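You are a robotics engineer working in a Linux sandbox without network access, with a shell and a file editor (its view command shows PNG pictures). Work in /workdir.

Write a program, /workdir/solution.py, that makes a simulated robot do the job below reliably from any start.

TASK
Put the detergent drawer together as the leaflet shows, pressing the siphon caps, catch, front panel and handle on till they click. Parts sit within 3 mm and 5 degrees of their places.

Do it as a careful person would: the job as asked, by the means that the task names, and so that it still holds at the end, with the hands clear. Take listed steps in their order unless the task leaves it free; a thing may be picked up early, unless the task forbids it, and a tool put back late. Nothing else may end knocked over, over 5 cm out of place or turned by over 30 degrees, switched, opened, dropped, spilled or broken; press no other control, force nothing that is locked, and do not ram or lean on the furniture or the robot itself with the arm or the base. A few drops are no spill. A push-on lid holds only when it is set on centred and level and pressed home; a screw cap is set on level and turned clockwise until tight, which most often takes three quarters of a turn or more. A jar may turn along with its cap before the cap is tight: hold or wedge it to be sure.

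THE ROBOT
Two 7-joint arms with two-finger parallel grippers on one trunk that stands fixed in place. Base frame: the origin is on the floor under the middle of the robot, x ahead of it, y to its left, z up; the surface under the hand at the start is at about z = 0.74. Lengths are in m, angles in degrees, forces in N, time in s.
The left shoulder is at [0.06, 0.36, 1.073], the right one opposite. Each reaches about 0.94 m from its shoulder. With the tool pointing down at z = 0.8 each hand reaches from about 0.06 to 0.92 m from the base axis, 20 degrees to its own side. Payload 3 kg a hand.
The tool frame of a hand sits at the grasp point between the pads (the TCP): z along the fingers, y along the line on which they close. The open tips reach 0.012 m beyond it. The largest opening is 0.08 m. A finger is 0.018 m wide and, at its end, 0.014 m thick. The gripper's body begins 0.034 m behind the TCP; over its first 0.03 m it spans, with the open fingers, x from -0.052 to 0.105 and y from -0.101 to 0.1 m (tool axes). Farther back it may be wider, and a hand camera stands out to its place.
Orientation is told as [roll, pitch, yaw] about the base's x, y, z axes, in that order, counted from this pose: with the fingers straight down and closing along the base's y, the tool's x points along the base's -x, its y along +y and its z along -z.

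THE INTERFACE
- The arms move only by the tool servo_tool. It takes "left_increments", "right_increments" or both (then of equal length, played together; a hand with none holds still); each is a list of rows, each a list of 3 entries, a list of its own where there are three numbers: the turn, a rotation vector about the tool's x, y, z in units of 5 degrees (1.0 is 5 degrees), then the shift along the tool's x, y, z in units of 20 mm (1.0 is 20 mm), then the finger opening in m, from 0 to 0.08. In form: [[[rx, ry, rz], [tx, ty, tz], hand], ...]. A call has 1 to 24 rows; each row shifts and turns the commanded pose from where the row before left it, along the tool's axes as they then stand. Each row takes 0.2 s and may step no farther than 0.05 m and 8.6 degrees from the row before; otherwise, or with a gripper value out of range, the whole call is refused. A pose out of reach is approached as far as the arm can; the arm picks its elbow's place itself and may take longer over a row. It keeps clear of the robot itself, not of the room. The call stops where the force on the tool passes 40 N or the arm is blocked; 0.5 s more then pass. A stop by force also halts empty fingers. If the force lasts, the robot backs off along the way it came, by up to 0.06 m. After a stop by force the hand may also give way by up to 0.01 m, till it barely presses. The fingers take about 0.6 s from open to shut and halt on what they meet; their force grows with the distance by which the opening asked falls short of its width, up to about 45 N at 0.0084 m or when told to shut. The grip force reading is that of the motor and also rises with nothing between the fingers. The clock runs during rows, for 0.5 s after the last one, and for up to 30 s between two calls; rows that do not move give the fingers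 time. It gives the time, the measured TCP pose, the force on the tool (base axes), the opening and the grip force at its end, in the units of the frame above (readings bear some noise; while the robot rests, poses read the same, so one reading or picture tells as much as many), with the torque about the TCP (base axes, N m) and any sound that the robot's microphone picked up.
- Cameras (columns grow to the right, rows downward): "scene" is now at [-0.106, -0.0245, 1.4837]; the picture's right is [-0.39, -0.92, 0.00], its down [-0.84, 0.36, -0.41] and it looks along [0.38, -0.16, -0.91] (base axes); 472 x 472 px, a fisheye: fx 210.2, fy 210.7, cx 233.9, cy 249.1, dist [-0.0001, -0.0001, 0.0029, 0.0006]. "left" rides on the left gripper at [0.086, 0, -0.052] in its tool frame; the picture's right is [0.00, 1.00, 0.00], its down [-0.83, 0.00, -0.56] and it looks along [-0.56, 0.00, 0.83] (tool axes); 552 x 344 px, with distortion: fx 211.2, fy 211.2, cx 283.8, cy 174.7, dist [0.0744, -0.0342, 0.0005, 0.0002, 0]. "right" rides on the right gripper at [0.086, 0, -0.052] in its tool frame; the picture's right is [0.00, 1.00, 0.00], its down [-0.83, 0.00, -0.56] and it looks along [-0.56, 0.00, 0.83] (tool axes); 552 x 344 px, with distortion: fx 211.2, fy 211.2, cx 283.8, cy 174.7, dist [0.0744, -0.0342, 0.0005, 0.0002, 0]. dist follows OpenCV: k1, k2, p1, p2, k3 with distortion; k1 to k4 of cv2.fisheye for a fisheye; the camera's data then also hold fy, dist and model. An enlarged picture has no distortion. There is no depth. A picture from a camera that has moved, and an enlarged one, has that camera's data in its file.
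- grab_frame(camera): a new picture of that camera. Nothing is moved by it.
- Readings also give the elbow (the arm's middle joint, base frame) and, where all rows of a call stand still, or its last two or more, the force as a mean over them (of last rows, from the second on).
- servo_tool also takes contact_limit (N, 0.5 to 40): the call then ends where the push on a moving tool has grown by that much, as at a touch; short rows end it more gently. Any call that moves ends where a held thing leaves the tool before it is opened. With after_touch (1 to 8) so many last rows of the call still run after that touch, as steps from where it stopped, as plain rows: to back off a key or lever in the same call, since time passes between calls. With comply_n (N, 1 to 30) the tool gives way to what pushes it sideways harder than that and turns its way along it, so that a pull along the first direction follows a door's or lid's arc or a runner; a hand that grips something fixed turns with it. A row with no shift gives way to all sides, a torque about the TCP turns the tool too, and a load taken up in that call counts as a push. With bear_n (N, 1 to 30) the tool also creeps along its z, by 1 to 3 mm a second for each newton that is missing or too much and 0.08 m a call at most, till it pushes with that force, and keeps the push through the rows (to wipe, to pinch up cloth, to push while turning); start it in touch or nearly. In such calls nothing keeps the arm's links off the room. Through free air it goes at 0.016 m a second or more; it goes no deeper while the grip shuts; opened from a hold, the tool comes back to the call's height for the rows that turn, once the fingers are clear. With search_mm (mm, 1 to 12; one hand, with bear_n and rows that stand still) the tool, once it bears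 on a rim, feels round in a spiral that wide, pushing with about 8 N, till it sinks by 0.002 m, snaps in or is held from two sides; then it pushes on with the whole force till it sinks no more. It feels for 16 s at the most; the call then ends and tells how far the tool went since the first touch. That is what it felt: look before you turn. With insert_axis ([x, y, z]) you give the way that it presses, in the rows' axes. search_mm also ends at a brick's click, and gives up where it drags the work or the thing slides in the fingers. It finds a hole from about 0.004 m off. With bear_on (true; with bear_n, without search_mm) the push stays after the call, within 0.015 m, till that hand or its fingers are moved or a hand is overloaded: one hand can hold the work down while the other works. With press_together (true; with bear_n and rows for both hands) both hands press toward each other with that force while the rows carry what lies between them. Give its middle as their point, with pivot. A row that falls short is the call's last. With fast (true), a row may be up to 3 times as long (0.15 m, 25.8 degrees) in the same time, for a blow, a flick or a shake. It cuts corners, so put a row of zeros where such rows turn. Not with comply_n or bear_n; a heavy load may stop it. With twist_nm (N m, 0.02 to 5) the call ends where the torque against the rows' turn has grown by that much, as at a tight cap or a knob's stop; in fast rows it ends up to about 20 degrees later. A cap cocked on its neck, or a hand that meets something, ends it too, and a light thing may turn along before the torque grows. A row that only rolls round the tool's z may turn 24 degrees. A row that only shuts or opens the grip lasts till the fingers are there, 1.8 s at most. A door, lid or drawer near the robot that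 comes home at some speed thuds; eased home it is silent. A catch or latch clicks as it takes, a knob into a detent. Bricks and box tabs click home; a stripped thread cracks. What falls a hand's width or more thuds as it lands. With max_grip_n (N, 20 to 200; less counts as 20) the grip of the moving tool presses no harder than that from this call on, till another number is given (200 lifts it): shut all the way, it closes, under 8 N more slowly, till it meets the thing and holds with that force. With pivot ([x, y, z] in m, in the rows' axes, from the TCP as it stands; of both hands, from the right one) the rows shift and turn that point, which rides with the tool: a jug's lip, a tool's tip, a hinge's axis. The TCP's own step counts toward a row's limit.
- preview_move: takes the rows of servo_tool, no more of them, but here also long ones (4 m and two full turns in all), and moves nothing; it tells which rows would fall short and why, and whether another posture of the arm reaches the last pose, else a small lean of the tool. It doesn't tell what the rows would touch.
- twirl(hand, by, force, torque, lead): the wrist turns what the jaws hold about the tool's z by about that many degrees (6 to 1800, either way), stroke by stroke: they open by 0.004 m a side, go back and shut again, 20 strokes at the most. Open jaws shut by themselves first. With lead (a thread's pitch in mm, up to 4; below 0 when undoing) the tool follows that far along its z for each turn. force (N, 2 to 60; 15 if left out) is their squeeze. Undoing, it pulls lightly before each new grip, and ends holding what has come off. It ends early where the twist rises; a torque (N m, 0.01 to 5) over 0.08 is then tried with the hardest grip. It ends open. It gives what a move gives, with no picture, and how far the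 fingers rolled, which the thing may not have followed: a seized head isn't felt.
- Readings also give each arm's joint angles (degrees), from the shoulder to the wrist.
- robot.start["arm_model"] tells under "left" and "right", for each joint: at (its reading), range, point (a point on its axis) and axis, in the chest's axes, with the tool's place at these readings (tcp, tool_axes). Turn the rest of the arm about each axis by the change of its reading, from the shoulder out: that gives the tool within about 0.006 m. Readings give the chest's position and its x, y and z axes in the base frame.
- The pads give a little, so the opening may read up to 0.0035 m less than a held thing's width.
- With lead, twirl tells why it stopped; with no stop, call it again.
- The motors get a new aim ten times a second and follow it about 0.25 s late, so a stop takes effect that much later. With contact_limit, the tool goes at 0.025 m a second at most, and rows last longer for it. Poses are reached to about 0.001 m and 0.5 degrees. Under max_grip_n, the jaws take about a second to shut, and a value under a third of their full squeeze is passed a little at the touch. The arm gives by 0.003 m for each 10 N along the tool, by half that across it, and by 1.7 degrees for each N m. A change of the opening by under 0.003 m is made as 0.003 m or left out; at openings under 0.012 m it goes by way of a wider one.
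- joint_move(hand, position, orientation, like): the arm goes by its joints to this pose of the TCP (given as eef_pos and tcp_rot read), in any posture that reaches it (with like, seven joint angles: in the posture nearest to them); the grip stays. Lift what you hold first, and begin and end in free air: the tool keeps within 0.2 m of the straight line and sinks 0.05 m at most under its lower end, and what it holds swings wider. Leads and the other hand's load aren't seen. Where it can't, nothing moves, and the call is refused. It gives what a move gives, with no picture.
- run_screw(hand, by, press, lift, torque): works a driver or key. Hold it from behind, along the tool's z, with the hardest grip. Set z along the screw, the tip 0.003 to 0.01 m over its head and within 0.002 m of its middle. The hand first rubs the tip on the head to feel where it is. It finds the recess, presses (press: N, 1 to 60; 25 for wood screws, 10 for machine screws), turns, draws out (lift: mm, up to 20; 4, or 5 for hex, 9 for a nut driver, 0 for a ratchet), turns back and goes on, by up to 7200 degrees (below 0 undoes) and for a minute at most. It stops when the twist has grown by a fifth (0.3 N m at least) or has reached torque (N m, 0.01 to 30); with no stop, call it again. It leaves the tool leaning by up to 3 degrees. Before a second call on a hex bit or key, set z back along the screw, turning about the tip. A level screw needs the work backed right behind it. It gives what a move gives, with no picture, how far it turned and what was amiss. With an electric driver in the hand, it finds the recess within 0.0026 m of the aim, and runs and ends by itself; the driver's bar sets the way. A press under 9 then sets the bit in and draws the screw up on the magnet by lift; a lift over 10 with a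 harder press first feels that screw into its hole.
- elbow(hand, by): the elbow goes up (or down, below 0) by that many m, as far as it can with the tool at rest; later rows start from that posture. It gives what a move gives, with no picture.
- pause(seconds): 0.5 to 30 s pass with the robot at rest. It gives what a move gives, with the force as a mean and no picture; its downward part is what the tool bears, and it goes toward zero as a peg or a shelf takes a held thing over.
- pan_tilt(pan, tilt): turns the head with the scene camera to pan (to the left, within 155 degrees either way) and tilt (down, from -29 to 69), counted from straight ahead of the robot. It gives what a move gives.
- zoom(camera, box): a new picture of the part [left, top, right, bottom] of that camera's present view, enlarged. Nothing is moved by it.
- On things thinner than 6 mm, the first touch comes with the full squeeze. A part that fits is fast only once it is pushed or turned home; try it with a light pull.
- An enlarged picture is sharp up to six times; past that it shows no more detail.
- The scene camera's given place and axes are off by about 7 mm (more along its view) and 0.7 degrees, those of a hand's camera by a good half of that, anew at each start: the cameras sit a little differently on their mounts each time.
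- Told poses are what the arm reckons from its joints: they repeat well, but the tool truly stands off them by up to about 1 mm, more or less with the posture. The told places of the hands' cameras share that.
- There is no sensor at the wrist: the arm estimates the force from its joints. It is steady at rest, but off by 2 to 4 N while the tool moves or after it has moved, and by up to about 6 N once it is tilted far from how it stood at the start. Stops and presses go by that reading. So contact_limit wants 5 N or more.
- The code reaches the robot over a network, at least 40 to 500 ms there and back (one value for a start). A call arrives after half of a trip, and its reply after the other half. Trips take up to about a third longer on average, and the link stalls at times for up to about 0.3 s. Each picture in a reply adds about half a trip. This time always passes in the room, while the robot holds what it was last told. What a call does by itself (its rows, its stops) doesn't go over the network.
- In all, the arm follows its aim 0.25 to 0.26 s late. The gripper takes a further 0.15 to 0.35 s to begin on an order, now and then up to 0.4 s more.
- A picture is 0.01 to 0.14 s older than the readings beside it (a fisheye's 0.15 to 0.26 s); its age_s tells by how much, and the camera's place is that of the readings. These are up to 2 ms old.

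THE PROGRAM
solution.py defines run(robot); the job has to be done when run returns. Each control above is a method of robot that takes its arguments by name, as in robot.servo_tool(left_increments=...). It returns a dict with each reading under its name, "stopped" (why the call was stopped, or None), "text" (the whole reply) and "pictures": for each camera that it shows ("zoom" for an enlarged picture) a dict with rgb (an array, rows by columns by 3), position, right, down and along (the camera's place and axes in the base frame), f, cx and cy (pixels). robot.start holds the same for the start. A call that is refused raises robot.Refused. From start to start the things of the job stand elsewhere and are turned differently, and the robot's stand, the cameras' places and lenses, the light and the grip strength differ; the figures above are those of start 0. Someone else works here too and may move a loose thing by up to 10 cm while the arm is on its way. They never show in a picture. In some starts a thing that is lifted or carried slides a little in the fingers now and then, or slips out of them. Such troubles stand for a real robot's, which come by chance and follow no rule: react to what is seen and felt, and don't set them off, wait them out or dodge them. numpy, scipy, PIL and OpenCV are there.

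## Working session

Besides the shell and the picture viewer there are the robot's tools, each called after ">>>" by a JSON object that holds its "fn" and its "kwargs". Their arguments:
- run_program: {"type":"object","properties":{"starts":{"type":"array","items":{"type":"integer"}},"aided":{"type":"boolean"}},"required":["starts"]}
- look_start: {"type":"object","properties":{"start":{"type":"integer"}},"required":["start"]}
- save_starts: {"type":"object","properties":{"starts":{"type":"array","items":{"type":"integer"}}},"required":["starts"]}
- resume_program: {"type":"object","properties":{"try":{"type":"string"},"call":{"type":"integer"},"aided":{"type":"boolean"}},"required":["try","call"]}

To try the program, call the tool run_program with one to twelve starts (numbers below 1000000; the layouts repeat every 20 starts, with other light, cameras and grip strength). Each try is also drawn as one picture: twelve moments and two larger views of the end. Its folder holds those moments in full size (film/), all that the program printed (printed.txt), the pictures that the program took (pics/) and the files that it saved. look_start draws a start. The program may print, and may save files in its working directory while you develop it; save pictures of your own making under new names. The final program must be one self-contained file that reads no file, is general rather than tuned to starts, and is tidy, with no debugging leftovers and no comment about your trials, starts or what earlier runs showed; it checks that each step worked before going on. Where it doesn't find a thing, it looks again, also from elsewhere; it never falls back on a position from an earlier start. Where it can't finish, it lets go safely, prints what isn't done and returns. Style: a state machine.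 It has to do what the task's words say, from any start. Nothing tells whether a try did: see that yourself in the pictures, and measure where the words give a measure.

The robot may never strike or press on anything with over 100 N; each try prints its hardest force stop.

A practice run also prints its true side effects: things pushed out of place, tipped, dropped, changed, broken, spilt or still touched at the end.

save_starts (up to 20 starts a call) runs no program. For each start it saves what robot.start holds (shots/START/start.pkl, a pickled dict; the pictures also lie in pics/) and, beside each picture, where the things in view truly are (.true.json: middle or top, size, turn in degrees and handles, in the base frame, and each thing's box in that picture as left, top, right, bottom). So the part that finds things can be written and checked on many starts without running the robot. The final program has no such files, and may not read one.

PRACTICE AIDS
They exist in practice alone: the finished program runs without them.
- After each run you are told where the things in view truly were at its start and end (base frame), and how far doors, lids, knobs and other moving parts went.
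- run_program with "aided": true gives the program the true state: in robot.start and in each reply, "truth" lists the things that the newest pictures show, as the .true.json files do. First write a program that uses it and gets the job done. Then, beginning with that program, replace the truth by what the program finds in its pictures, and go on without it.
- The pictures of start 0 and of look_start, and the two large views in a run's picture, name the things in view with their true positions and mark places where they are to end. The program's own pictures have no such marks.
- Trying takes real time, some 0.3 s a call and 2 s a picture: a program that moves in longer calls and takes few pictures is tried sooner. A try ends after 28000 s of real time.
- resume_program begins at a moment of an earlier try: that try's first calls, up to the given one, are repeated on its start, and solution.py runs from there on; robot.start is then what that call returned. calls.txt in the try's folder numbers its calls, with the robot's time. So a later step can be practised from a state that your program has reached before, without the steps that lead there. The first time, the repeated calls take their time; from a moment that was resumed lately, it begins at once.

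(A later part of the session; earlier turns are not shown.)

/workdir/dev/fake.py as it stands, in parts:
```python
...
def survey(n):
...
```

```bash
cd /workdir && cat src/40_arms.py; cat dev/build.py
```

```text
# ---------------------------------------------------------------- the arms

DOWN = turn("y", 180)
CAMERA_IN_TOOL = np.array([0.086, 0.0, -0.052])
OPEN = 0.08
CRUISE = TABLE + 0.17


def tool_pose(position, yaw, pitch=0.0):
    return shift(*position) @ turn("z", yaw) @ DOWN @ turn("y", pitch)


@functools.cache
def hand_shape(opening_mm, whole):
    """The fingers in the tool frame; with the gripper, camera and wrist if the whole hand is wanted."""
    g = opening_mm / 2
    tip = box((-9.5, 9.5), (g, g + 14), (-5, 12.3))
    shank = prism([(g + 6, -5), (g + 14, -5), (g + 25, -23), (g + 25, -34), (g + 10, -34), (g + 10, -20)], "x", (-10.5, 10.5))
    palm = prism(mirrored([(20, -34), (32, -70), (32, -105)]), "y", (-103, 103))
    camera = prism([(76, -60), (94, -46), (114, -72), (96, -87)], "y", (-21, 21))
    bracket = prism([(88, -66), (88, -80), (30, -102), (30, -86)], "y", (-10, 10))
    plug = box((-53, -28), (-22, 22), (-88, -41))
    wrist = round_piece([(48, -105), (48, -260)], sides=8)
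    return Shape(both(tip, "y") + both(shank, "y") + [palm, camera, bracket, plug, wrist] * whole, step=8.0)


def hand_body(pose, opening, whole=True):
    return Body(hand_shape(round(opening / MM), whole), pose)


def clearance(body, others, limit=0.03):
    """About how far the body stays from the others, told up to the limit."""
    least, centre = limit, body.centre()
    for other in others:
        if np.linalg.norm(other.centre() - centre) - other.shape.radius - body.shape.radius < least:
            for a, b in ((body.shape, other.shape), (other.shape, body.shape)):
                relative = inv(other.pose) @ body.pose if a is body.shape else inv(body.pose) @ other.pose
                points = apply(relative, a.outline)
                points = points[((points > b.low - least) & (points < b.high + least)).all(1)]
                if len(points):
                    least = min(least, b.distance(points).min())
            if least < 0:
                break
    return least


class Arm:
    """One arm: its readings, its kinematics and its basic moves."""

    def __init__(self, rig, name):
        self.rig, self.name, self.lens = rig, name, Lens()
        self.side = 1 if name == "left" else -1
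        model, chest = rig.readings["arm_model"][name], np.array(rig.readings["chest position"])
        self.axes, self.joint_points = unit(np.array(model["axis"])), np.array(model["point"]) + chest
        self.rest, self.limits = np.radians(model["at"]), np.array(model["range"])
        self.rest_tool = shift(*(model["tcp"] + chest))
        self.rest_tool[:3, :3] = np.array(model["tool_axes"]).T
        self.shoulder = self.joint_points[0]
        self.parking = tool_pose((0.42, 0.5 * self.side, 1.05), 0)
        self.aim, self.opening = self.pose, OPEN

    def reading(self, what):
        return np.array(self.rig.readings[f"{self.name}_{what}"], float)

    @property
    def pose(self):
        pose = shift(*self.reading("eef_pos"))
        pose[:3, :3] = Rotation.from_euler("xyz", self.reading("tcp_rot"), degrees=True).as_matrix() @ DOWN[:3, :3]
        return pose

    @property
    def width(self):
        return float(self.reading("grip_width"))

    def hand(self, whole=True):
        return hand_body(self.pose, self.width, whole)

    def bearing(self, point):
        return np.degrees(np.arctan2(point[..., 1] - self.shoulder[1], point[..., 0] - self.shoulder[0]))

    def distance_to(self, point):
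        return np.linalg.norm((np.asarray(point) - self.shoulder)[..., :2], axis=-1)

    def lean_and_yaw(self, poses):
        """Splits orientations into a lean (rotation vector) and a yaw counted the way the wrist can turn."""
        along = poses[..., :3, 2]
        axis = np.stack([along[..., 1], -along[..., 0], 0 * along[..., 0]], -1)
        lean = unit(axis) * np.arccos(np.clip(-along[..., 2:], -1, 1))
        ahead = Rotation.from_rotvec(-lean).apply(-poses[..., :3, 0])
        lowest = self.bearing(poses[..., :3, 3]) - 45 * self.side - 180
        return lean, (np.degrees(np.arctan2(ahead[..., 1], ahead[..., 0])) - lowest) % 360 + lowest

    def _chain(self, joints):
        rotation, position = np.tile(np.eye(3), (len(joints), 1, 1)), np.zeros((len(joints), 3))
        axes, points = [], []
        for axis, point, angle in zip(self.axes, self.joint_points, (joints - self.rest).T):
            axes.append(rotation @ axis)
            points.append(rotation @ point + position)
            cross = np.cross(np.eye(3), axis)
            angle = angle[:, None, None]
            rotation = rotation @ (np.eye(3) + np.sin(angle) * cross + (1 - np.cos(angle)) * (cross @ cross))
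            position = points[-1] - rotation @ point
        tip = rotation @ self.rest_tool[:3, 3] + position
        return tip, rotation @ self.rest_tool[:3, :3], np.stack(axes, 1), np.stack(points, 1)

    def solve(self, poses):
        """Joint angles with the elbow up for each pose, and a strain that grows toward the arm's limits."""
        poses = np.asarray(poses).reshape(-1, 4, 4)
        bearing = self.bearing(poses[:, :3, 3])
        joints = np.tile([0.0, 15, 0, 120, 0, 45, 0], (len(poses), 1))
        joints[:, 0], joints[:, 6] = -self.side * bearing, self.side * (self.lean_and_yaw(poses)[1] - bearing)
        joints, ease = np.radians(joints), np.array([1, 1, 0.1, 1, 1, 1, 1])
        low, high = np.radians(np.maximum(self.limits[:, 0], [-180, -180, -180, 30, -180, -180, -360])), np.radians(self.limits[:, 1])
        for _ in range(22):
            tip, rotation, axes, points = self._chain(joints)
            miss = np.c_[poses[:, :3, 3] - tip, 0.1 * np.cross(rotation, poses[:, :3, :3], axis=1).sum(2)]
            slope = np.concatenate([np.cross(axes, tip[:, None] - points), 0.2 * axes], 2) * ease[:, None]
            square = slope.transpose(0, 2, 1) @ slope + 2e-4 * np.eye(6)
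            step = (slope @ np.linalg.solve(square, miss[..., None]))[..., 0] * ease
            joints = np.clip(joints + step / np.maximum(1, np.abs(step).max(1, keepdims=True) / 0.4), low, high)
        joints = np.degrees(joints)
        easy = np.array([[-120, 120], [-60, 75], [-90, 90], [58, 155], [-85, 85], [18, 150], [-185, 95]])
        beyond = np.maximum(np.maximum(easy[:, 0] - joints, joints - easy[:, 1]), 0)
        strain = ((beyond / 12) ** 2).sum(1)
        return joints, np.where(np.linalg.norm(miss, axis=1) < 1.5 * MM, strain, np.inf)

    def links(self, joints):
        """Points along the upper arm, forearm and wrist at these joint angles."""
        tip, rotation, _, points = self._chain(np.radians(np.atleast_2d(joints)))
        elbow, wrist = points[:, 3], points[:, 5]
        line = [self.shoulder * 0.5 + elbow * 0.5] + [elbow * (1 - s) + wrist * s for s in (0, 0.33, 0.66, 1)]
        return np.stack(line + [tip - rotation[:, :, 2] * back for back in (0.2, 0.13)], 1)

    def between(self, start, goal, step=0.045, angle=8.0):
        """Poses from start to goal along a straight line, the goal included."""
        (lean_a, yaw_a), (lean_b, yaw_b) = self.lean_and_yaw(start), self.lean_and_yaw(goal)
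        distance, direct = gap(start, goal)
        if direct < 10:
            yaw_b = yaw_a + (yaw_b - yaw_a + 180) % 360 - 180
        swing = np.hypot(yaw_b - yaw_a, np.degrees(np.linalg.norm(lean_b - lean_a))) * 1.05
        count = max(1, int(np.ceil(max(distance / step, swing / angle))))
        return [twist(np.r_[start[:3, 3] + (goal - start)[:3, 3] * s, lean_a + (lean_b - lean_a) * s])
                @ turn("z", yaw_a + (yaw_b - yaw_a) * s) @ DOWN for s in np.arange(1, count + 1) / count]

    def play(self, poses, **options):
        """Sends the poses as rows. Returns why they were stopped, or None."""
        for first in range(0, len(poses), 24):
            rows = []
            for pose in poses[first:first + 24]:
                step = untwist(inv(self.aim) @ pose)
                rows.append([(np.degrees(step[3:]) / 5).tolist(), (step[:3] / 0.02).tolist(), float(self.opening)])
                self.aim = pose
            stopped = self.rig.call("servo_tool", **{f"{self.name}_increments": rows}, **options)["stopped"]
            distance, angle = gap(self.aim, self.pose)
            if not stopped and (distance > 0.012 or angle > 5):
                stopped = "fell short"
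            if stopped:
                self.aim = self.pose
                return stopped
        return None

    def glide(self, *goals, step=0.045, settle=1, **options):
        poses = [self.aim]
        for goal in goals:
            poses += self.between(poses[-1], goal, step)
        return self.play(poses[1:] + [poses[-1]] * settle, **options)

    def home_in(self, goal):
        """A short move that also makes up for the servo's small misses."""
        aim = goal
        for _ in range(4):
            self.glide(aim, step=0.01, settle=2)
            distance, angle = gap(goal, self.pose)
            if distance < 0.45 * MM and angle < 0.3:
                break
            aim = self.aim @ twist(0.6 * untwist(inv(self.pose) @ goal))

    def grip(self, opening):
        self.opening = float(np.clip(opening, 0, OPEN))
        self.play([self.aim] * 2)

    def tidy_posture(self, pose=None):
        """Goes by the joints to the easy posture for the pose, if the arm has drifted far from it."""
        pose = self.aim if pose is None else pose
        joints, strain = self.solve(pose)
        if np.isfinite(strain[0]) and np.abs(joints[0] - self.reading("joint angles")).max() > 25:
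            angles = Rotation.from_matrix(pose[:3, :3] @ DOWN[:3, :3]).as_euler("xyz", degrees=True)
            try:
                self.rig.call("joint_move", hand=self.name, position=pose[:3, 3].tolist(),
                              orientation=angles.tolist(), like=joints[0].tolist())
                self.aim = pose if gap(pose, self.pose)[0] < 3 * MM else self.pose
            except self.rig.robot.Refused:
                pass

    def look(self, points=None):
        """A new view: the whole picture, or enlarged so that it just holds the points."""
        hands = [arm.hand(whole=arm is not self) for arm in self.rig.arms]
        if points is not None:
            whole = View(self.rig.robot.start["pictures"][self.name], self.lens)
            whole.told = self.pose @ self.rig.mounts[self.name] @ whole.told
            pixels = np.clip(whole.project(points)[0], 0, whole.size)
            size = whole.size * np.clip(((np.ptp(pixels, axis=0) + 6) / whole.size).max(), 1 / 6, 1)
            corner = np.clip((pixels.min(0) + pixels.max(0) - size) / 2, 0, whole.size - size)
            if size[0] < 0.92 * whole.size[0]:
                frame = np.round(np.r_[corner, corner + size]).astype(int).tolist()
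                return View(self.rig.call("zoom", camera=self.name, box=frame)["pictures"]["zoom"], self.lens, hands)
        return View(self.rig.call("grab_frame", camera=self.name)["pictures"][self.name], self.lens, hands)


class Rig:
    """The robot: its latest readings, its two arms and the clicks that it has heard."""

    def __init__(self, robot):
        self.robot, self.readings, self.clicks = robot, dict(robot.start), 0
        self.arms = [Arm(self, name) for name in HANDS]
        self.mounts = {arm.name: inv(arm.pose) for arm in self.arms}

    def call(self, control, **arguments):
        reply = getattr(self.robot, control)(**arguments)
        self.readings.update(reply)
        self.clicks += "click" in reply["text"].lower()
        return reply

    def other(self, arm):
        return self.arms[1 - self.arms.index(arm)]
"""usage: build.py [extra files...]  -> solution.py = src/[0-8]*.py + extras"""
import glob,sys
files=sorted(glob.glob('/workdir/src/[0-8]*.py'))+sys.argv[1:]
open('/workdir/solution.py','w').write(''.join(open(f).read() for f in files))
print(sum(1 for _ in open('/workdir/solution.py')),'lines')
```

```bash
cd /workdir && cat dev/core.py dev/fake.py dev/t_find.py dev/t_cal.py dev/mont.py
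```

```text
import pickle,glob,time,sys,os,json
for _f in sorted(glob.glob('/workdir/src/[0-8]*.py')): exec(compile(open(_f).read(),_f,'exec'))
np.set_printoptions(precision=2,suppress=True,linewidth=200)
def overlay(view,bodies,scale=1,label=''):
    im=cv2.resize(view.rgb,None,fx=scale,fy=scale,interpolation=cv2.INTER_CUBIC)
    for b in bodies:
        t=Trace(view,b,bodies,1.5*MM,most=3000)
        if not t.count: continue
        w,_=t.matches()
        for p,a in zip(t.pixels,w):
            x,y=np.round((p+0.5)*scale-0.5).astype(int); im[y:y+1+(scale>1.2),x:x+2]=(0,255,0) if a>0.3 else (255,0,0)
    cv2.putText(im,label,(3,12),0,0.45,(255,255,0),1)
    return im
def pack(ims,out,W=1660):
    rows=[[]];w=0
    for i in ims:
        if w+i.shape[1]>W and rows[-1]: rows.append([]);w=0
        rows[-1].append(i);w+=i.shape[1]
    H=sum(max(i.shape[0] for i in r) for r in rows); W=max(sum(i.shape[1] for i in r) for r in rows); M=np.zeros((H,W,3),np.uint8);y=0
    for r in rows:
        x=0
        for i in r: M[y:y+i.shape[0],x:x+i.shape[1]]=i;x+=i.shape[1]
        y+=max(i.shape[0] for i in r)
    cv2.imwrite(out,M[...,::-1])
def show(T):
    return '[%.1f %.1f %.1f | %.2f %.2f %.2f]'%(*(T[:3,3]*1000),*Rotation.from_matrix(T[:3,:3]).as_euler('xyz',degrees=True))
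exec(open('/workdir/dev/core.py').read())
class FakeRobot:
    class Refused(Exception): pass
    def __init__(s,n): s.start=pickle.load(open(f'/workdir/shots/{n}/start.pkl','rb'))
def truth(n):
    out={}
    for c in('scene','left','right'):
        for t in json.load(open(f'/workdir/shots/{n}/pics/000_{c}.true.json'))['things']:
            out[(t['name'],tuple(t['centre']))]=t
    return list(out.values())
NAMES={'drawer shell':'shell','liquid flap':'flap','softener insert':'insert','siphon cap':'cap','stop catch':'catch','front panel':'panel','pull handle':'handle','slotted holder':'holder'}
def survey(n):
    d=pickle.load(open(glob.glob(f'/workdir/runs/0[01][09]_start{20+n}/survey.pkl')[0],'rb'))
    L={h:Lens() for h in HANDS}
    views=[View(p,L[h],[hand_body(*x,whole=g!=h) for x,g in zip(hands,HANDS)]) for h,p,hands,_ in d]
    tr={}
    for o in d:
        for t in o[3]: tr[(t['name'],tuple(t['centre']))]=dict(t,name=NAMES.get(t['name'],t['name']))
    return views,list(tr.values())
exec(open('/workdir/dev/fake.py').read())
ims=[]
for n in (map(int,sys.argv[1:]) if len(sys.argv)>1 else range(20)):
    views,tr=survey(n); t0=time.time()
    for v in views[:2]: v.learn_cast()
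    for v,e in zip(views,pickle.load(open('/workdir/dev/survey_cal.pkl','rb'))[n]): v.lens.error=e
    def err(b,name,per=180):
        c=b.centre(); ts=[t for t in tr if t['name']==name]
        if not ts: return name[:4]+' ?'
        t=min(ts,key=lambda t:np.hypot(*(c[:2]-t['centre'][:2])))
        tilt=np.degrees(np.arccos(b.pose[2,2]))
        yaw=(heading(b.pose)+(-90 if name=='leaflet' else 0)-t['yaw']+per/2)%per-per/2
        bad=np.hypot(*(c[:2]-t['centre'][:2]))>0.012 or abs(tilt-t['tilt'])>10
        return '%s%s %d,%d/%d'%('!!' if bad else '',name[:4],*np.round((c[:2]-t['centre'][:2])*1000),(yaw+90+180)%360-180 if name=='cap' and tilt>5 else 0 if name=='cap' else yaw)
    known=[]; out=[]
    b=find_leaflet(views); out.append(err(b,'leaflet') if b else 'NO leaflet'); known+=[b] if b else []
    for name in('shell','holder'):
        b=find_box(name,views,known); out.append(err(b,name) if b else 'NO '+name)
        if b:
            known.append(b)
            tt=[t for t in tr if t['name']==name][0]; b.pose=on_table(*tt['centre'][:2],tt['yaw'])@shift(0,.0035*(name=='shell'),0)
            if name=='holder':
                ty=[t for t in tr if t['name']=='holder'][0]['yaw']
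                if abs((heading(b.pose)-ty+180)%360-180)>90: b.pose=b.pose@turn('z',180)
                known+=[Body(SHAPES[k],b.pose@T) for k,T in IN_HOLDER.items()]
    t1=time.time(); table=Table(views,known)
    for name in('insert','cap','cap','catch','handle'):
        f=spot(KINDS[name],views,known,table)
        out.append(err(f[0][2],name,360 if name in('handle','cap') else 180)+' q%.2f'%f[0][1] if f else 'NO '+name)
        if f: known.append(f[0][2])
    table=Table(views,known)
    print(n,'|'.join(out[3:]),'cl',[c.centre()[:2].round(2).tolist() for c in table.clutter],'%.1f %.1f'%(t1-t0,time.time()-t1))
    if len(sys.argv)>1: ims+=[overlay(v,known+table.clutter[:0]) for v in views]
if ims: pack(ims,'/tmp/a.png')
exec(open('/workdir/dev/fake.py').read())
res={}
for n in (map(int,sys.argv[1:]) if len(sys.argv)>1 else range(20)):
    views,tr=survey(n); t0=time.time()
    for v in views[:2]: v.learn_cast()
    T={t['name']:t for t in tr}
    lf=find_leaflet(views); sh=find_box('shell',views,[lf]); ho=find_box('holder',views,[lf,sh])
    sc=np.zeros((2,2,4))
    for k in (0,1):
        for i,v in enumerate(views):
            sc[0,k,i]=fit(Body(sh.shape,sh.pose@turn('z',180*k)),[v],spread(6,2,.3,2),[lf])
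            H=ho.pose@turn('z',180*k); pl=[Body(SHAPES[m],H@P) for m,P in IN_HOLDER.items()]
            sc[1,k,i]=fit(Body(ho.shape,H),[v],spread(5,2,.3,2),[lf,sh]+pl)
    ks=sc.sum(2).argmax(1)
    ok=[abs((heading(b.pose)+180*k-T[m]['yaw']+180)%360-180)<90 for b,k,m in zip((sh,ho),ks,('shell','holder'))]
    for b,m in((sh,'shell'),(ho,'holder')):
        if abs((heading(b.pose)-T[m]['yaw']+180)%360-180)>90: b.pose=b.pose@turn('z',180)
    # calibrate on the true poses
    sh.pose=on_table(*T['shell']['centre'][:2],T['shell']['yaw'])@shift(0,.0035,0); ho.pose=on_table(*T['holder']['centre'][:2],T['holder']['yaw'])
    pl=[Body(SHAPES[m],ho.pose@P) for m,P in IN_HOLDER.items()]
    ps=[pin(v,sh,spread(5,3,.4,1),[lf]) for v in views]
    lenses=[v.lens for v in views[:2]]
    adjust({sh:spread(.5,.1,.1,.4),ho:spread(.5,.1,.1,.4),**{b:spread(1,.5,.5,.5) for b in pl}},views,[lf],lenses,slacks=(.002,.001,.0005,0,0))
    print(n,ok,sc.sum(2).ravel(),np.array(ps),np.array([edge_score(sh,[v],[lf])[0] for v in views]),'w',np.array([np.linalg.norm(v.wobble[:3])*1e3 for v in views]),'%.1f'%(time.time()-t0))
    res[n]=[k.error for k in lenses]
if len(sys.argv)==1: pickle.dump(res,open('/workdir/dev/survey_cal.pkl','wb'))
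import sys,pickle,numpy as np
from PIL import Image,ImageDraw
# usage: mont.py out cols scale rot files...
out,cols,scale,rot=sys.argv[1],int(sys.argv[2]),float(sys.argv[3]),int(sys.argv[4])
ims=[]
for f in sys.argv[5:]:
    im=Image.fromarray(pickle.load(open(f,'rb'))[0]['rgb']) if f.endswith('pkl') else Image.open(f).convert('RGB')
    if rot: im=im.rotate(rot,expand=True)
    im=im.resize((int(im.width*scale),int(im.height*scale)),Image.LANCZOS)
    ImageDraw.Draw(im).text((3,3),f.split('/')[-1],fill=(255,255,0))
    ims.append(im)
w=max(i.width for i in ims);h=max(i.height for i in ims)
M=Image.new('RGB',(w*cols,h*((len(ims)+cols-1)//cols)))
for k,i in enumerate(ims): M.paste(i,(k%cols*w,k//cols*h))
M.save(out)
```

```bash
cd /workdir && cat dev/exp1.py dev/exp1_data.py dev/exp3.py; ls runs; ls runs/009_start20 runs/009_start20/pics; ls runs/00[3-6]*
```

```text
import pickle
def show(T):
    return '[%.1f %.1f %.1f | %.2f %.2f %.2f]'%(*(T[:3,3]*1000),*Rotation.from_matrix(T[:3,:3]).as_euler('xyz',degrees=True))
def run(robot):
    rig=Rig(robot); L,R=rig.arms
    for a in rig.arms: a.lens.error=np.array(LERR[a.name])
    P={k:np.array(v) for k,v in POSES.items()}
    P['cap2']=on_table(0.477,-0.235,0)
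    S=P['shell']
    known=set(robot.start)
    def rep(tag,a,goal=None):
        r=rig.readings
        extra=[l for l in r['text'].split('\n') if not l.startswith(('left_','right_','chest','head','t:'))]
        print(tag,a.name,'t',r['t'],'off',show(inv(goal)@a.pose) if goal is not None else show(a.pose),'F',a.reading('contact_force'),'T',a.reading('ft_torque'),'w',a.width,a.reading('grip_force'),r['stopped'],extra)
    def snap(tag,a,pts):
        v=a.look(pts); pickle.dump((dict(rgb=v.rgb,position=v.told[:3,3],right=v.told[:3,0],down=v.told[:3,1],along=v.told[:3,2],f=v.f,cx=v.middle[0],cy=v.middle[1],dist=v.bend),{k:x for k,x in rig.readings.items() if k!='pictures'},rig.readings.get('truth')),open(tag+'.pkl','wb'))
    def up(T,h): return shift(0,0,h)@T
    def at(T,z): T=T.copy(); T[2,3]=z; return T
    def job(name,key,a,seat,h,yaws,syms,opening,rise,early=0.0,press=None):
        best=None
        for y in yaws:
            G=shift(0,0,h)@turn('z',y)@DOWN
            for s in syms:
                pick,place=P[key]@G,S@seat@turn('z',s)@G
                c=a.solve([pick,place])[1].sum()+1e-3*(abs(a.lean_and_yaw(pick)[1])+abs(a.lean_and_yaw(place)[1]))
                if best is None or c<best[0]: best=c,pick,place,G
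        c,pick,place,G=best
        print('==',name,c,show(pick),show(place))
        a.opening=opening
        a.glide(at(a.aim,0.95),at(pick,0.95),up(pick,0.04))
        a.home_in(up(pick,0.04)); a.glide(pick,step=0.015,settle=2); rep('at pick',a,pick)
        a.grip(0); rep('gripped',a,pick)
        a.glide(up(pick,0.05),step=0.012); rep('lifted',a,up(pick,0.05))
        a.glide(at(pick,0.95),at(place,0.95),up(place,rise))
        a.home_in(up(place,rise)); rep('hover',a,up(place,rise))
        snap(key+'_hover',a,apply(a.pose@inv(G),SHAPES[name].corners))
        for k in range(2):
            st=a.glide(up(place,early-0.004),step=0.004,contact_limit=(8,15)[k]); rep('down%d'%k,a,place)
            if early: break
        if press and not early:
            a.glide(up(a.aim,-0.012),step=0.002,contact_limit=25); rep('press',a,place)
        a.aim=a.pose
        a.grip(opening); rep('opened',a,place)
        a.glide(up(a.aim,0.05),step=0.015); rep('off',a,place)
        snap(key+'_done',a,apply(S@seat,SHAPES[name].corners))
        if early:
            a.grip(0); top=place@shift(0,0,-0.0123)
            a.glide(up(top,0.012),step=0.01)
            for lim in (8,20,30):
                a.glide(up(a.aim,-0.02),step=0.002,contact_limit=lim); rep('push',a,top)
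            a.glide(up(a.aim,0.05),step=0.015); a.grip(0.05)
        for t in rig.readings.get('truth') or []:
            T=inv(S)@on_table(t['centre'][0],t['centre'][1],t['yaw'])
            if np.abs(T[:2,3]).max()<0.14: print('   truth',t['name'],(T[:2,3]*1000).round(1),t['foot_top_z'],round(heading(T)),t['tilt'])
    def park(a):
        a.glide(at(a.aim,1.0),a.parking)
    park(R)
    job('long divider','long divider',L,shift(.012,0,.003)@turn('z',90),0.06,(0,180),(0,180),0.02,0.055)
    job('flap','flap',L,shift(-.03325,0,.003),0.06,(0,180),(0,180),0.02,0.055)
    job('short divider','short divider',L,shift(.04525,0,.003),0.06,(0,180),(0,180),0.02,0.055)
    park(L)
    job('cap','cap',R,shift(.045,.07,.005)@turn('z',90),0.033,range(0,360,30),(0,180),0.034,0.035,press=1)
    job('cap','cap2',R,shift(.045,-.055,.005)@turn('z',90),0.033,range(0,360,30),(0,180),0.034,0.035,press=1)
    job('insert','insert',R,shift(.04525,-.05425,.003),0.058,(90,270),(0,180),0.02,0.055)
    job('catch','catch',R,shift(-.035,.1085,.033),0.027,(0,180),(0,180),0.03,0.025,press=1)
    park(R)
    job('panel','panel',L,shift(0,-.1208,.001),0.053,(0,180),(0,),0.022,0.055,early=0.014)
    park(L)
    job('handle','handle',R,shift(0,-.1288,.049),0.025,(0,180),(0,),0.045,0.035,press=1)
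    park(R)

LERR={'left': [0.003630143881804271, 0.0008658974049028084, -0.001956411507202056, 0.007197817180819576, -0.0043371857714609215, -0.0065327014286561905, -0.0020011851421769243], 'right': [0.00015322779179277826, -0.002095582639810463, 0.002042539631209982, -0.0033270733244987047, 0.007286190336017831, 0.003986069642729028, -0.0017116242651626962]}
POSES={'shell': [[-0.030602, 0.999532, 0.00018, 0.54972], [-0.999531, -0.030602, -0.001402, -0.047139], [-0.001396, -0.000223, 0.999999, 0.740049], [0.0, 0.0, 0.0, 1.0]], 'holder': [[-0.265779, 0.964033, -0.001705, 0.57803], [-0.964032, -0.265781, -0.001635, 0.222089], [-0.002029, 0.001209, 0.999997, 0.739779], [0.0, 0.0, 0.0, 1.0]], 'insert': [[-0.299384, 0.954133, -0.000187, 0.587], [-0.954133, -0.299384, 0.000132, -0.227822], [7e-05, 0.000218, 1.0, 0.74019], [0.0, 0.0, 0.0, 1.0]], 'handle': [[0.084276, 0.996442, 0.001107, 0.59297], [-0.996442, 0.084275, 0.000535, -0.348427], [0.000439, -0.001148, 0.999999, 0.739966], [0.0, 0.0, 0.0, 1.0]], 'catch': [[0.562544, 0.826768, -0.000257, 0.499431], [-0.826768, 0.562544, -9.3e-05, -0.390201], [6.7e-05, 0.000265, 1.0, 0.739959], [0.0, 0.0, 0.0, 1.0]], 'cap': [[0.223313, 0.974747, -0.000101, 0.54167], [-0.974747, 0.223313, 7.9e-05, -0.309154], [9.9e-05, 8.1e-05, 1.0, 0.739938], [0.0, 0.0, 0.0, 1.0]], 'long divider': [[-0.266339, 0.963866, -0.005049, 0.578297], [-0.963878, -0.266345, -0.000518, 0.222081], [-0.001844, 0.004728, 0.999987, 0.75018], [0.0, 0.0, 0.0, 1.0]], 'short divider': [[-0.266379, 0.963868, 0.00063, 0.509573], [-0.963868, -0.266379, -0.000698, 0.181244], [-0.000505, -0.000793, 1.0, 0.750157], [0.0, 0.0, 0.0, 1.0]], 'flap': [[-0.265267, 0.964156, -0.006041, 0.540629], [-0.964171, -0.265278, -0.00105, 0.292325], [-0.002615, 0.005546, 0.999981, 0.750292], [0.0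, 0.0, 0.0, 1.0]], 'panel': [[-0.266337, 0.963856, -0.006851, 0.631669], [-0.963878, -0.266344, -9.3e-05, 0.207385], [-0.001914, 0.006579, 0.999977, 0.75053], [0.0, 0.0, 0.0, 1.0]]}

import pickle
def run(robot):
    rig=Rig(robot); L,R=rig.arms
    out=[]
    for k,(x,y,z,yaw,pitch) in enumerate([(0.62,0.22,1.08,0,25),(0.70,0.28,1.08,-70,15)]):
        for a in rig.arms:
            T=tool_pose((x,y*a.side,z),yaw*a.side,pitch)
            a.glide(T,settle=2)
        for a in rig.arms:
            r=rig.call('grab_frame',camera=a.name)
            out.append((a.name,r['pictures'][a.name],[(b.pose,b.width) for b in rig.arms],r.get('truth')))
    pickle.dump(out,open('survey.pkl','wb'))
    sh=[t for o in out for t in o[3] if t['name']=='drawer shell'][0]
    if abs(sh['centre'][0]-0.56)<0.01 and abs(sh['yaw']-2)<3:
        S=on_table(sh['centre'][0],sh['centre'][1],sh['yaw'])@shift(0,0.0035,0)
        L.glide(L.parking)
        G=shift(-0.0785,-0.04,0.048)@turn('z',90)@DOWN
        R.opening=0.025
        R.glide(shift(0,0,0.1)@S@G,settle=2); R.glide(S@G,step=0.015); R.grip(0)
        R.glide(shift(0.11,0,0)@S@turn('z',35)@G,step=0.01,settle=2)
        print(R.reading('contact_force'),R.width)
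        R.grip(0.025); R.glide(shift(0,0,0.15)@R.aim)
002_start1
003_start1
004_start1
005_start1
006_start1
007_start1
008_start1
009_start20
009_start21
009_start22
009_start23
009_start24
009_start25
009_start26
009_start27
009_start28
009_start29
010_start30
010_start31
010_start32
010_start33
010_start34
010_start35
010_start36
010_start37
010_start38
010_start39
011_start1
runs/009_start20:
calls.txt
film
film.png
pics
printed.txt
solution.py
survey.pkl

runs/009_start20/pics:
000_left.json
000_left.png
000_right.json
000_right.png
000_scene.json
000_scene.png
003_left.json
003_left.png
004_right.json
004_right.png
008_left.json
008_left.png
009_right.json
009_right.png
runs/003_start1:
calls.txt
film
film.png
pics
printed.txt
solution.py

runs/004_start1:
L00.pkl
L01.pkl
L02.pkl
L03.pkl
L10.pkl
L11.pkl
L12.pkl
L13.pkl
L20.pkl
L21.pkl
S_top.pkl
S_top0.pkl
S_top1.pkl
S_top2.pkl
S_top3.pkl
S_top4.pkl
S_top5.pkl
S_y-180.pkl
S_y-90.pkl
S_y0.pkl
S_y90.pkl
calls.txt
film
film.png
pics
printed.txt
solution.py

runs/005_start1:
B0.pkl
B1.pkl
B2.pkl
B3.pkl
B4.pkl
B5.pkl
B6.pkl
B7.pkl
C0.pkl
C1.pkl
FPf.pkl
FPt.pkl
H0.pkl
H1.pkl
H2.pkl
H3.pkl
H4.pkl
H5.pkl
I0.pkl
I1.pkl
I2.pkl
I3.pkl
I4.pkl
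I5.pkl
K0.pkl
K1.pkl
K2.pkl
K3.pkl
K4.pkl
K5.pkl
LDf.pkl
LDt.pkl
LFf.pkl
LFt.pkl
SDf.pkl
SDt.pkl
S_front.pkl
S_t0.pkl
S_t1.pkl
S_t2.pkl
S_t3.pkl
S_t4.pkl
S_t5.pkl
S_t6.pkl
S_top.pkl
S_y-70.pkl
S_y70.pkl
calls.txt
film
film.png
pics
printed.txt
solution.py

runs/006_start1:
G0.pkl
G1.pkl
G2.pkl
G3.pkl
G4.pkl
calls.txt
film
film.png
pics
printed.txt
solution.py
```

View /workdir/start0/pics/000_scene.png

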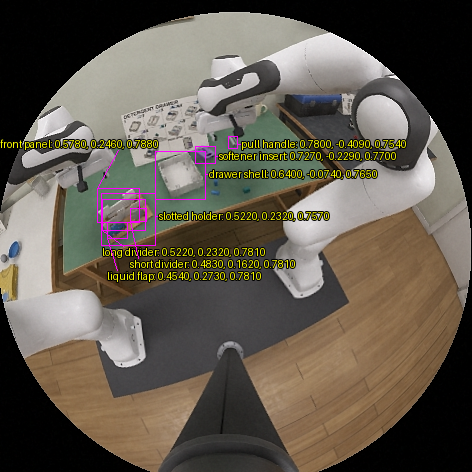

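```bash
cd /workdir && cat > /tmp/lay.py <<'E'
exec(open('/workdir/dev/fake.py').read())
for n in range(20):
    v,tr=survey(n)
    o=[]
    for t in tr:
        if t['name'] in('shell','holder','leaflet','cap','catch','insert','handle'):
            o.append('%s(%.2f,%.2f,%d%s)'%(t['name'][:3],*t['centre'][:2],t['yaw'],' T%d'%t['tilt'] if t['tilt']>5 and t['name']!='leaflet' else ''))
    print(n,' '.join(sorted(o)))
print(tr[0])
print([t['name'] for t in tr])
E
python3 /tmp/lay.py; python3 dev/mont.py /tmp/a.png 4 0.75 0 runs/005_start1/{H0,H1,H2,H3,K0,K2,I0,I2,B0,B2,B4,S_front}.pkl
```

```text
0 cap(0.47,-0.19,49 T85) cap(0.52,-0.21,-60) cat(0.43,-0.33,-90) han(0.78,-0.41,-4) hol(0.52,0.23,-76) ins(0.73,-0.23,-70) lea(0.92,-0.07,-95) she(0.64,-0.07,-86)
1 cap(0.48,-0.23,-81) cap(0.54,-0.31,-77) cat(0.50,-0.39,-56) han(0.59,-0.35,-85) hol(0.58,0.22,-105) ins(0.59,-0.23,-108) lea(0.87,-0.07,-89) she(0.55,-0.05,-92)
2 cap(0.42,-0.19,-94) cap(0.61,-0.15,-52 T85) cat(0.56,-0.27,-4 T90) han(0.67,-0.28,-62) hol(0.67,0.31,-106) ins(0.47,0.19,139) lea(0.93,-0.03,-92) she(0.62,0.01,82)
3 cap(0.56,-0.28,36 T85) cap(0.57,-0.20,160 T85) cat(0.60,-0.37,-112) han(0.63,-0.29,68) hol(0.61,0.19,-66) ins(0.72,-0.29,-2) lea(0.90,-0.04,-88) she(0.65,-0.08,-90)
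4 cap(0.65,-0.28,55 T85) cap(0.70,-0.27,-95) cat(0.62,-0.41,-87) han(0.66,-0.47,-1) hol(0.72,0.20,-107) ins(0.79,-0.29,58) lea(0.98,-0.05,-90) she(0.62,-0.08,180)
5 cap(0.49,-0.43,-83) cap(0.50,-0.35,-168 T85) cat(0.40,-0.35,-75 T90) han(0.62,-0.51,-29) hol(0.55,0.15,-109) ins(0.61,-0.35,-172) lea(0.90,-0.18,-86) she(0.53,-0.15,-123)
6 cap(0.52,-0.43,-55) cap(0.53,-0.28,69 T85) cat(0.58,-0.45,157 T90) han(0.69,-0.49,-115) hol(0.66,0.19,-85) ins(0.61,-0.32,-158) lea(0.93,-0.08,-105) she(0.61,-0.13,-94)
7 cap(0.49,-0.04,-85 T85) cap(0.54,-0.24,-92) cat(0.55,-0.30,-79) han(0.73,-0.27,-111) hol(0.69,0.30,-96) ins(0.84,-0.34,5) she(0.66,-0.04,7)
8 cap(0.49,-0.25,-117) cap(0.54,-0.24,-166 T85) cat(0.47,-0.41,-13 T90) han(0.63,-0.45,98) hol(0.62,0.16,-106) ins(0.51,-0.08,16) lea(0.94,-0.10,-91) she(0.68,-0.24,-9)
9 cap(0.57,-0.29,117 T85) cap(0.62,-0.38,7 T85) cat(0.66,-0.50,142 T90) han(0.73,-0.47,79) hol(0.75,0.15,-100) ins(0.77,-0.30,-108) lea(0.99,-0.19,-85) she(0.67,-0.11,-82)
10 cap(0.55,-0.31,-121) cap(0.62,-0.27,70 T85) cat(0.66,-0.38,-63) han(0.71,-0.42,-88) hol(0.61,0.23,-70) ins(0.73,-0.25,84) lea(1.03,-0.17,-100) she(0.69,-0.06,-124)
11 cap(0.52,-0.26,-59) cap(0.55,-0.20,-97) cat(0.51,-0.35,-84) han(0.76,-0.43,12) hol(0.75,0.17,-96) ins(0.74,-0.27,-96) lea(1.04,-0.15,-81) she(0.74,-0.10,65)
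12 cap(0.42,-0.17,149 T85) cap(0.55,-0.24,-130 T85) cat(0.44,-0.23,-56) han(0.76,-0.38,-114) hol(0.65,0.26,-75) ins(0.65,-0.20,43) lea(0.91,-0.13,-91) she(0.57,-0.01,106)
13 cap(0.53,-0.33,-66) cap(0.57,-0.21,-114) cat(0.40,-0.32,28 T90) han(0.60,-0.32,-73) hol(0.46,0.23,-90) ins(0.37,-0.06,177) lea(0.88,0.06,-93) she(0.55,-0.05,-171)
14 cap(0.61,-0.16,-122) cap(0.61,0.01,-128 T85) cat(0.57,-0.32,-99) han(0.73,-0.31,-146) hol(0.67,0.30,-71) ins(0.66,-0.44,99) she(0.83,-0.09,-6)
15 cap(0.48,-0.08,-51) cap(0.57,-0.09,-84) cat(0.46,-0.17,-96) han(0.73,-0.15,-77) hol(0.52,0.35,-94) ins(0.63,-0.18,95) lea(0.92,0.17,-91) she(0.54,0.06,-89)
16 cap(0.60,-0.21,-69) cap(0.64,-0.20,-94 T85) cat(0.70,-0.23,-82) han(0.79,-0.31,122) hol(0.62,0.26,-88) ins(0.79,-0.16,172) lea(0.98,-0.12,-94) she(0.68,0.02,93)
17 cap(0.51,-0.23,-90) cap(0.65,-0.18,-94) cat(0.66,-0.23,-98) han(0.75,-0.26,177) hol(0.64,0.28,-93) ins(0.86,0.02,-172) she(0.66,-0.03,4)
18 cap(0.57,-0.21,-98) cap(0.76,-0.10,53 T85) cat(0.75,-0.17,-56) han(0.90,-0.29,-133) hol(0.73,0.27,-67) ins(0.86,-0.12,78) she(0.73,0.02,-88)
19 cap(0.54,-0.17,-96) cap(0.59,-0.21,106 T85) cat(0.68,-0.28,-119) han(0.62,-0.41,-103) hol(0.67,0.26,-102) ins(0.76,-0.20,-50) lea(0.98,0.04,-101) she(0.56,-0.01,2)
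{'name': 'shell', 'centre': [0.557, -0.01, 0.765], 'size': [0.167, 0.227, 0.05], 'yaw': 2.0, 'tilt': 0, 'foot_top_z': [0.74, 0.79]}
['shell', 'long divider', 'short divider', 'flap', 'insert', 'cap', 'cap', 'catch', 'panel', 'handle', 'holder', 'leaflet']
```

View /tmp/a.png

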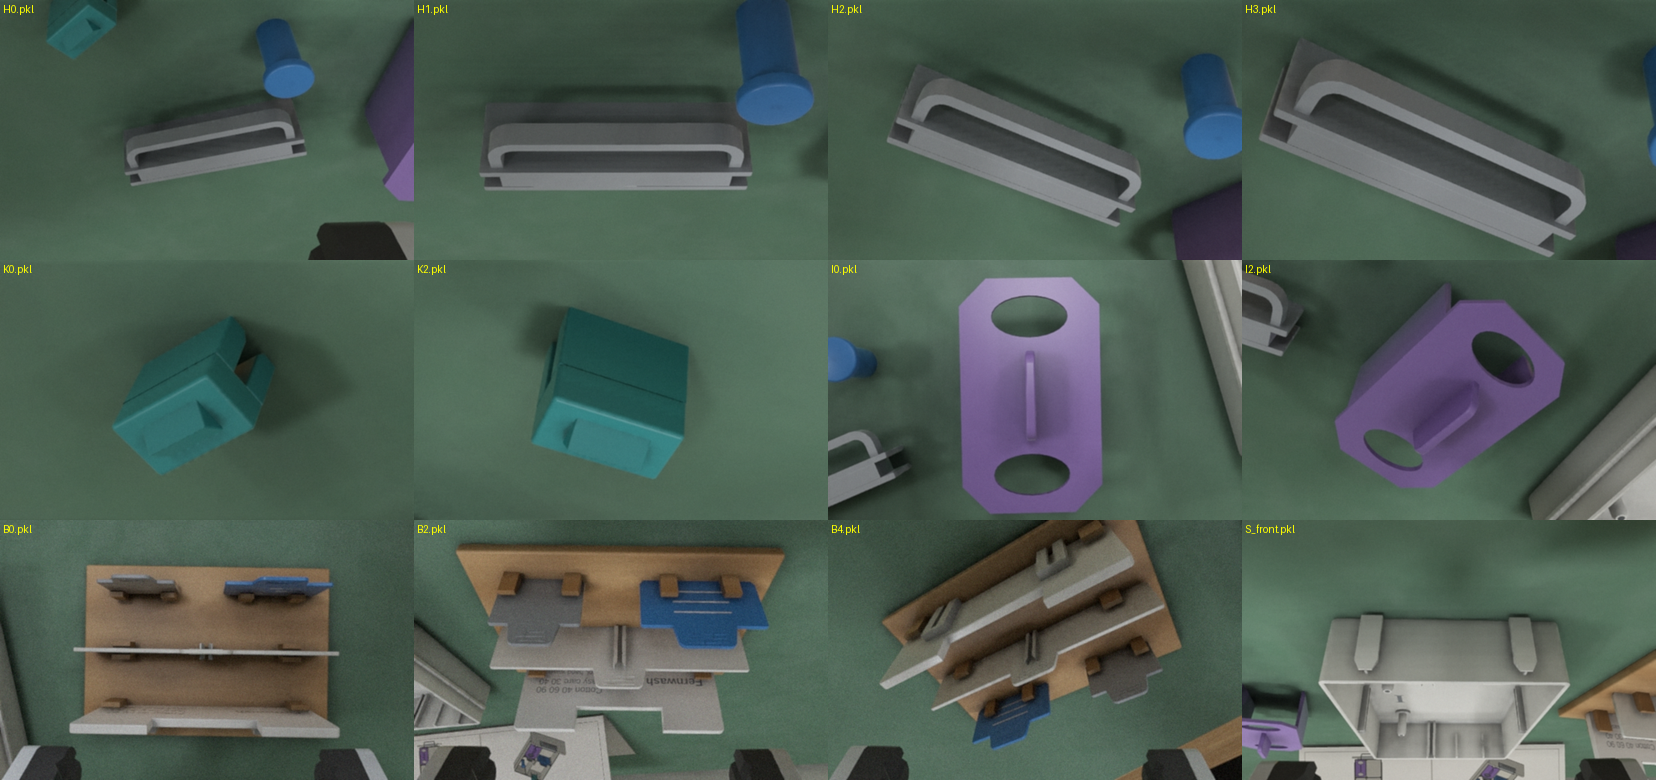

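```bash
cd /workdir && python3 dev/mont.py /tmp/a.png 3 1.0 180 runs/004_start1/L{00,01,02,10,11,12}.pkl runs/005_start1/{B1,B3,B5,B6,B7,LFf}.pkl
```

```text
(no output)
```

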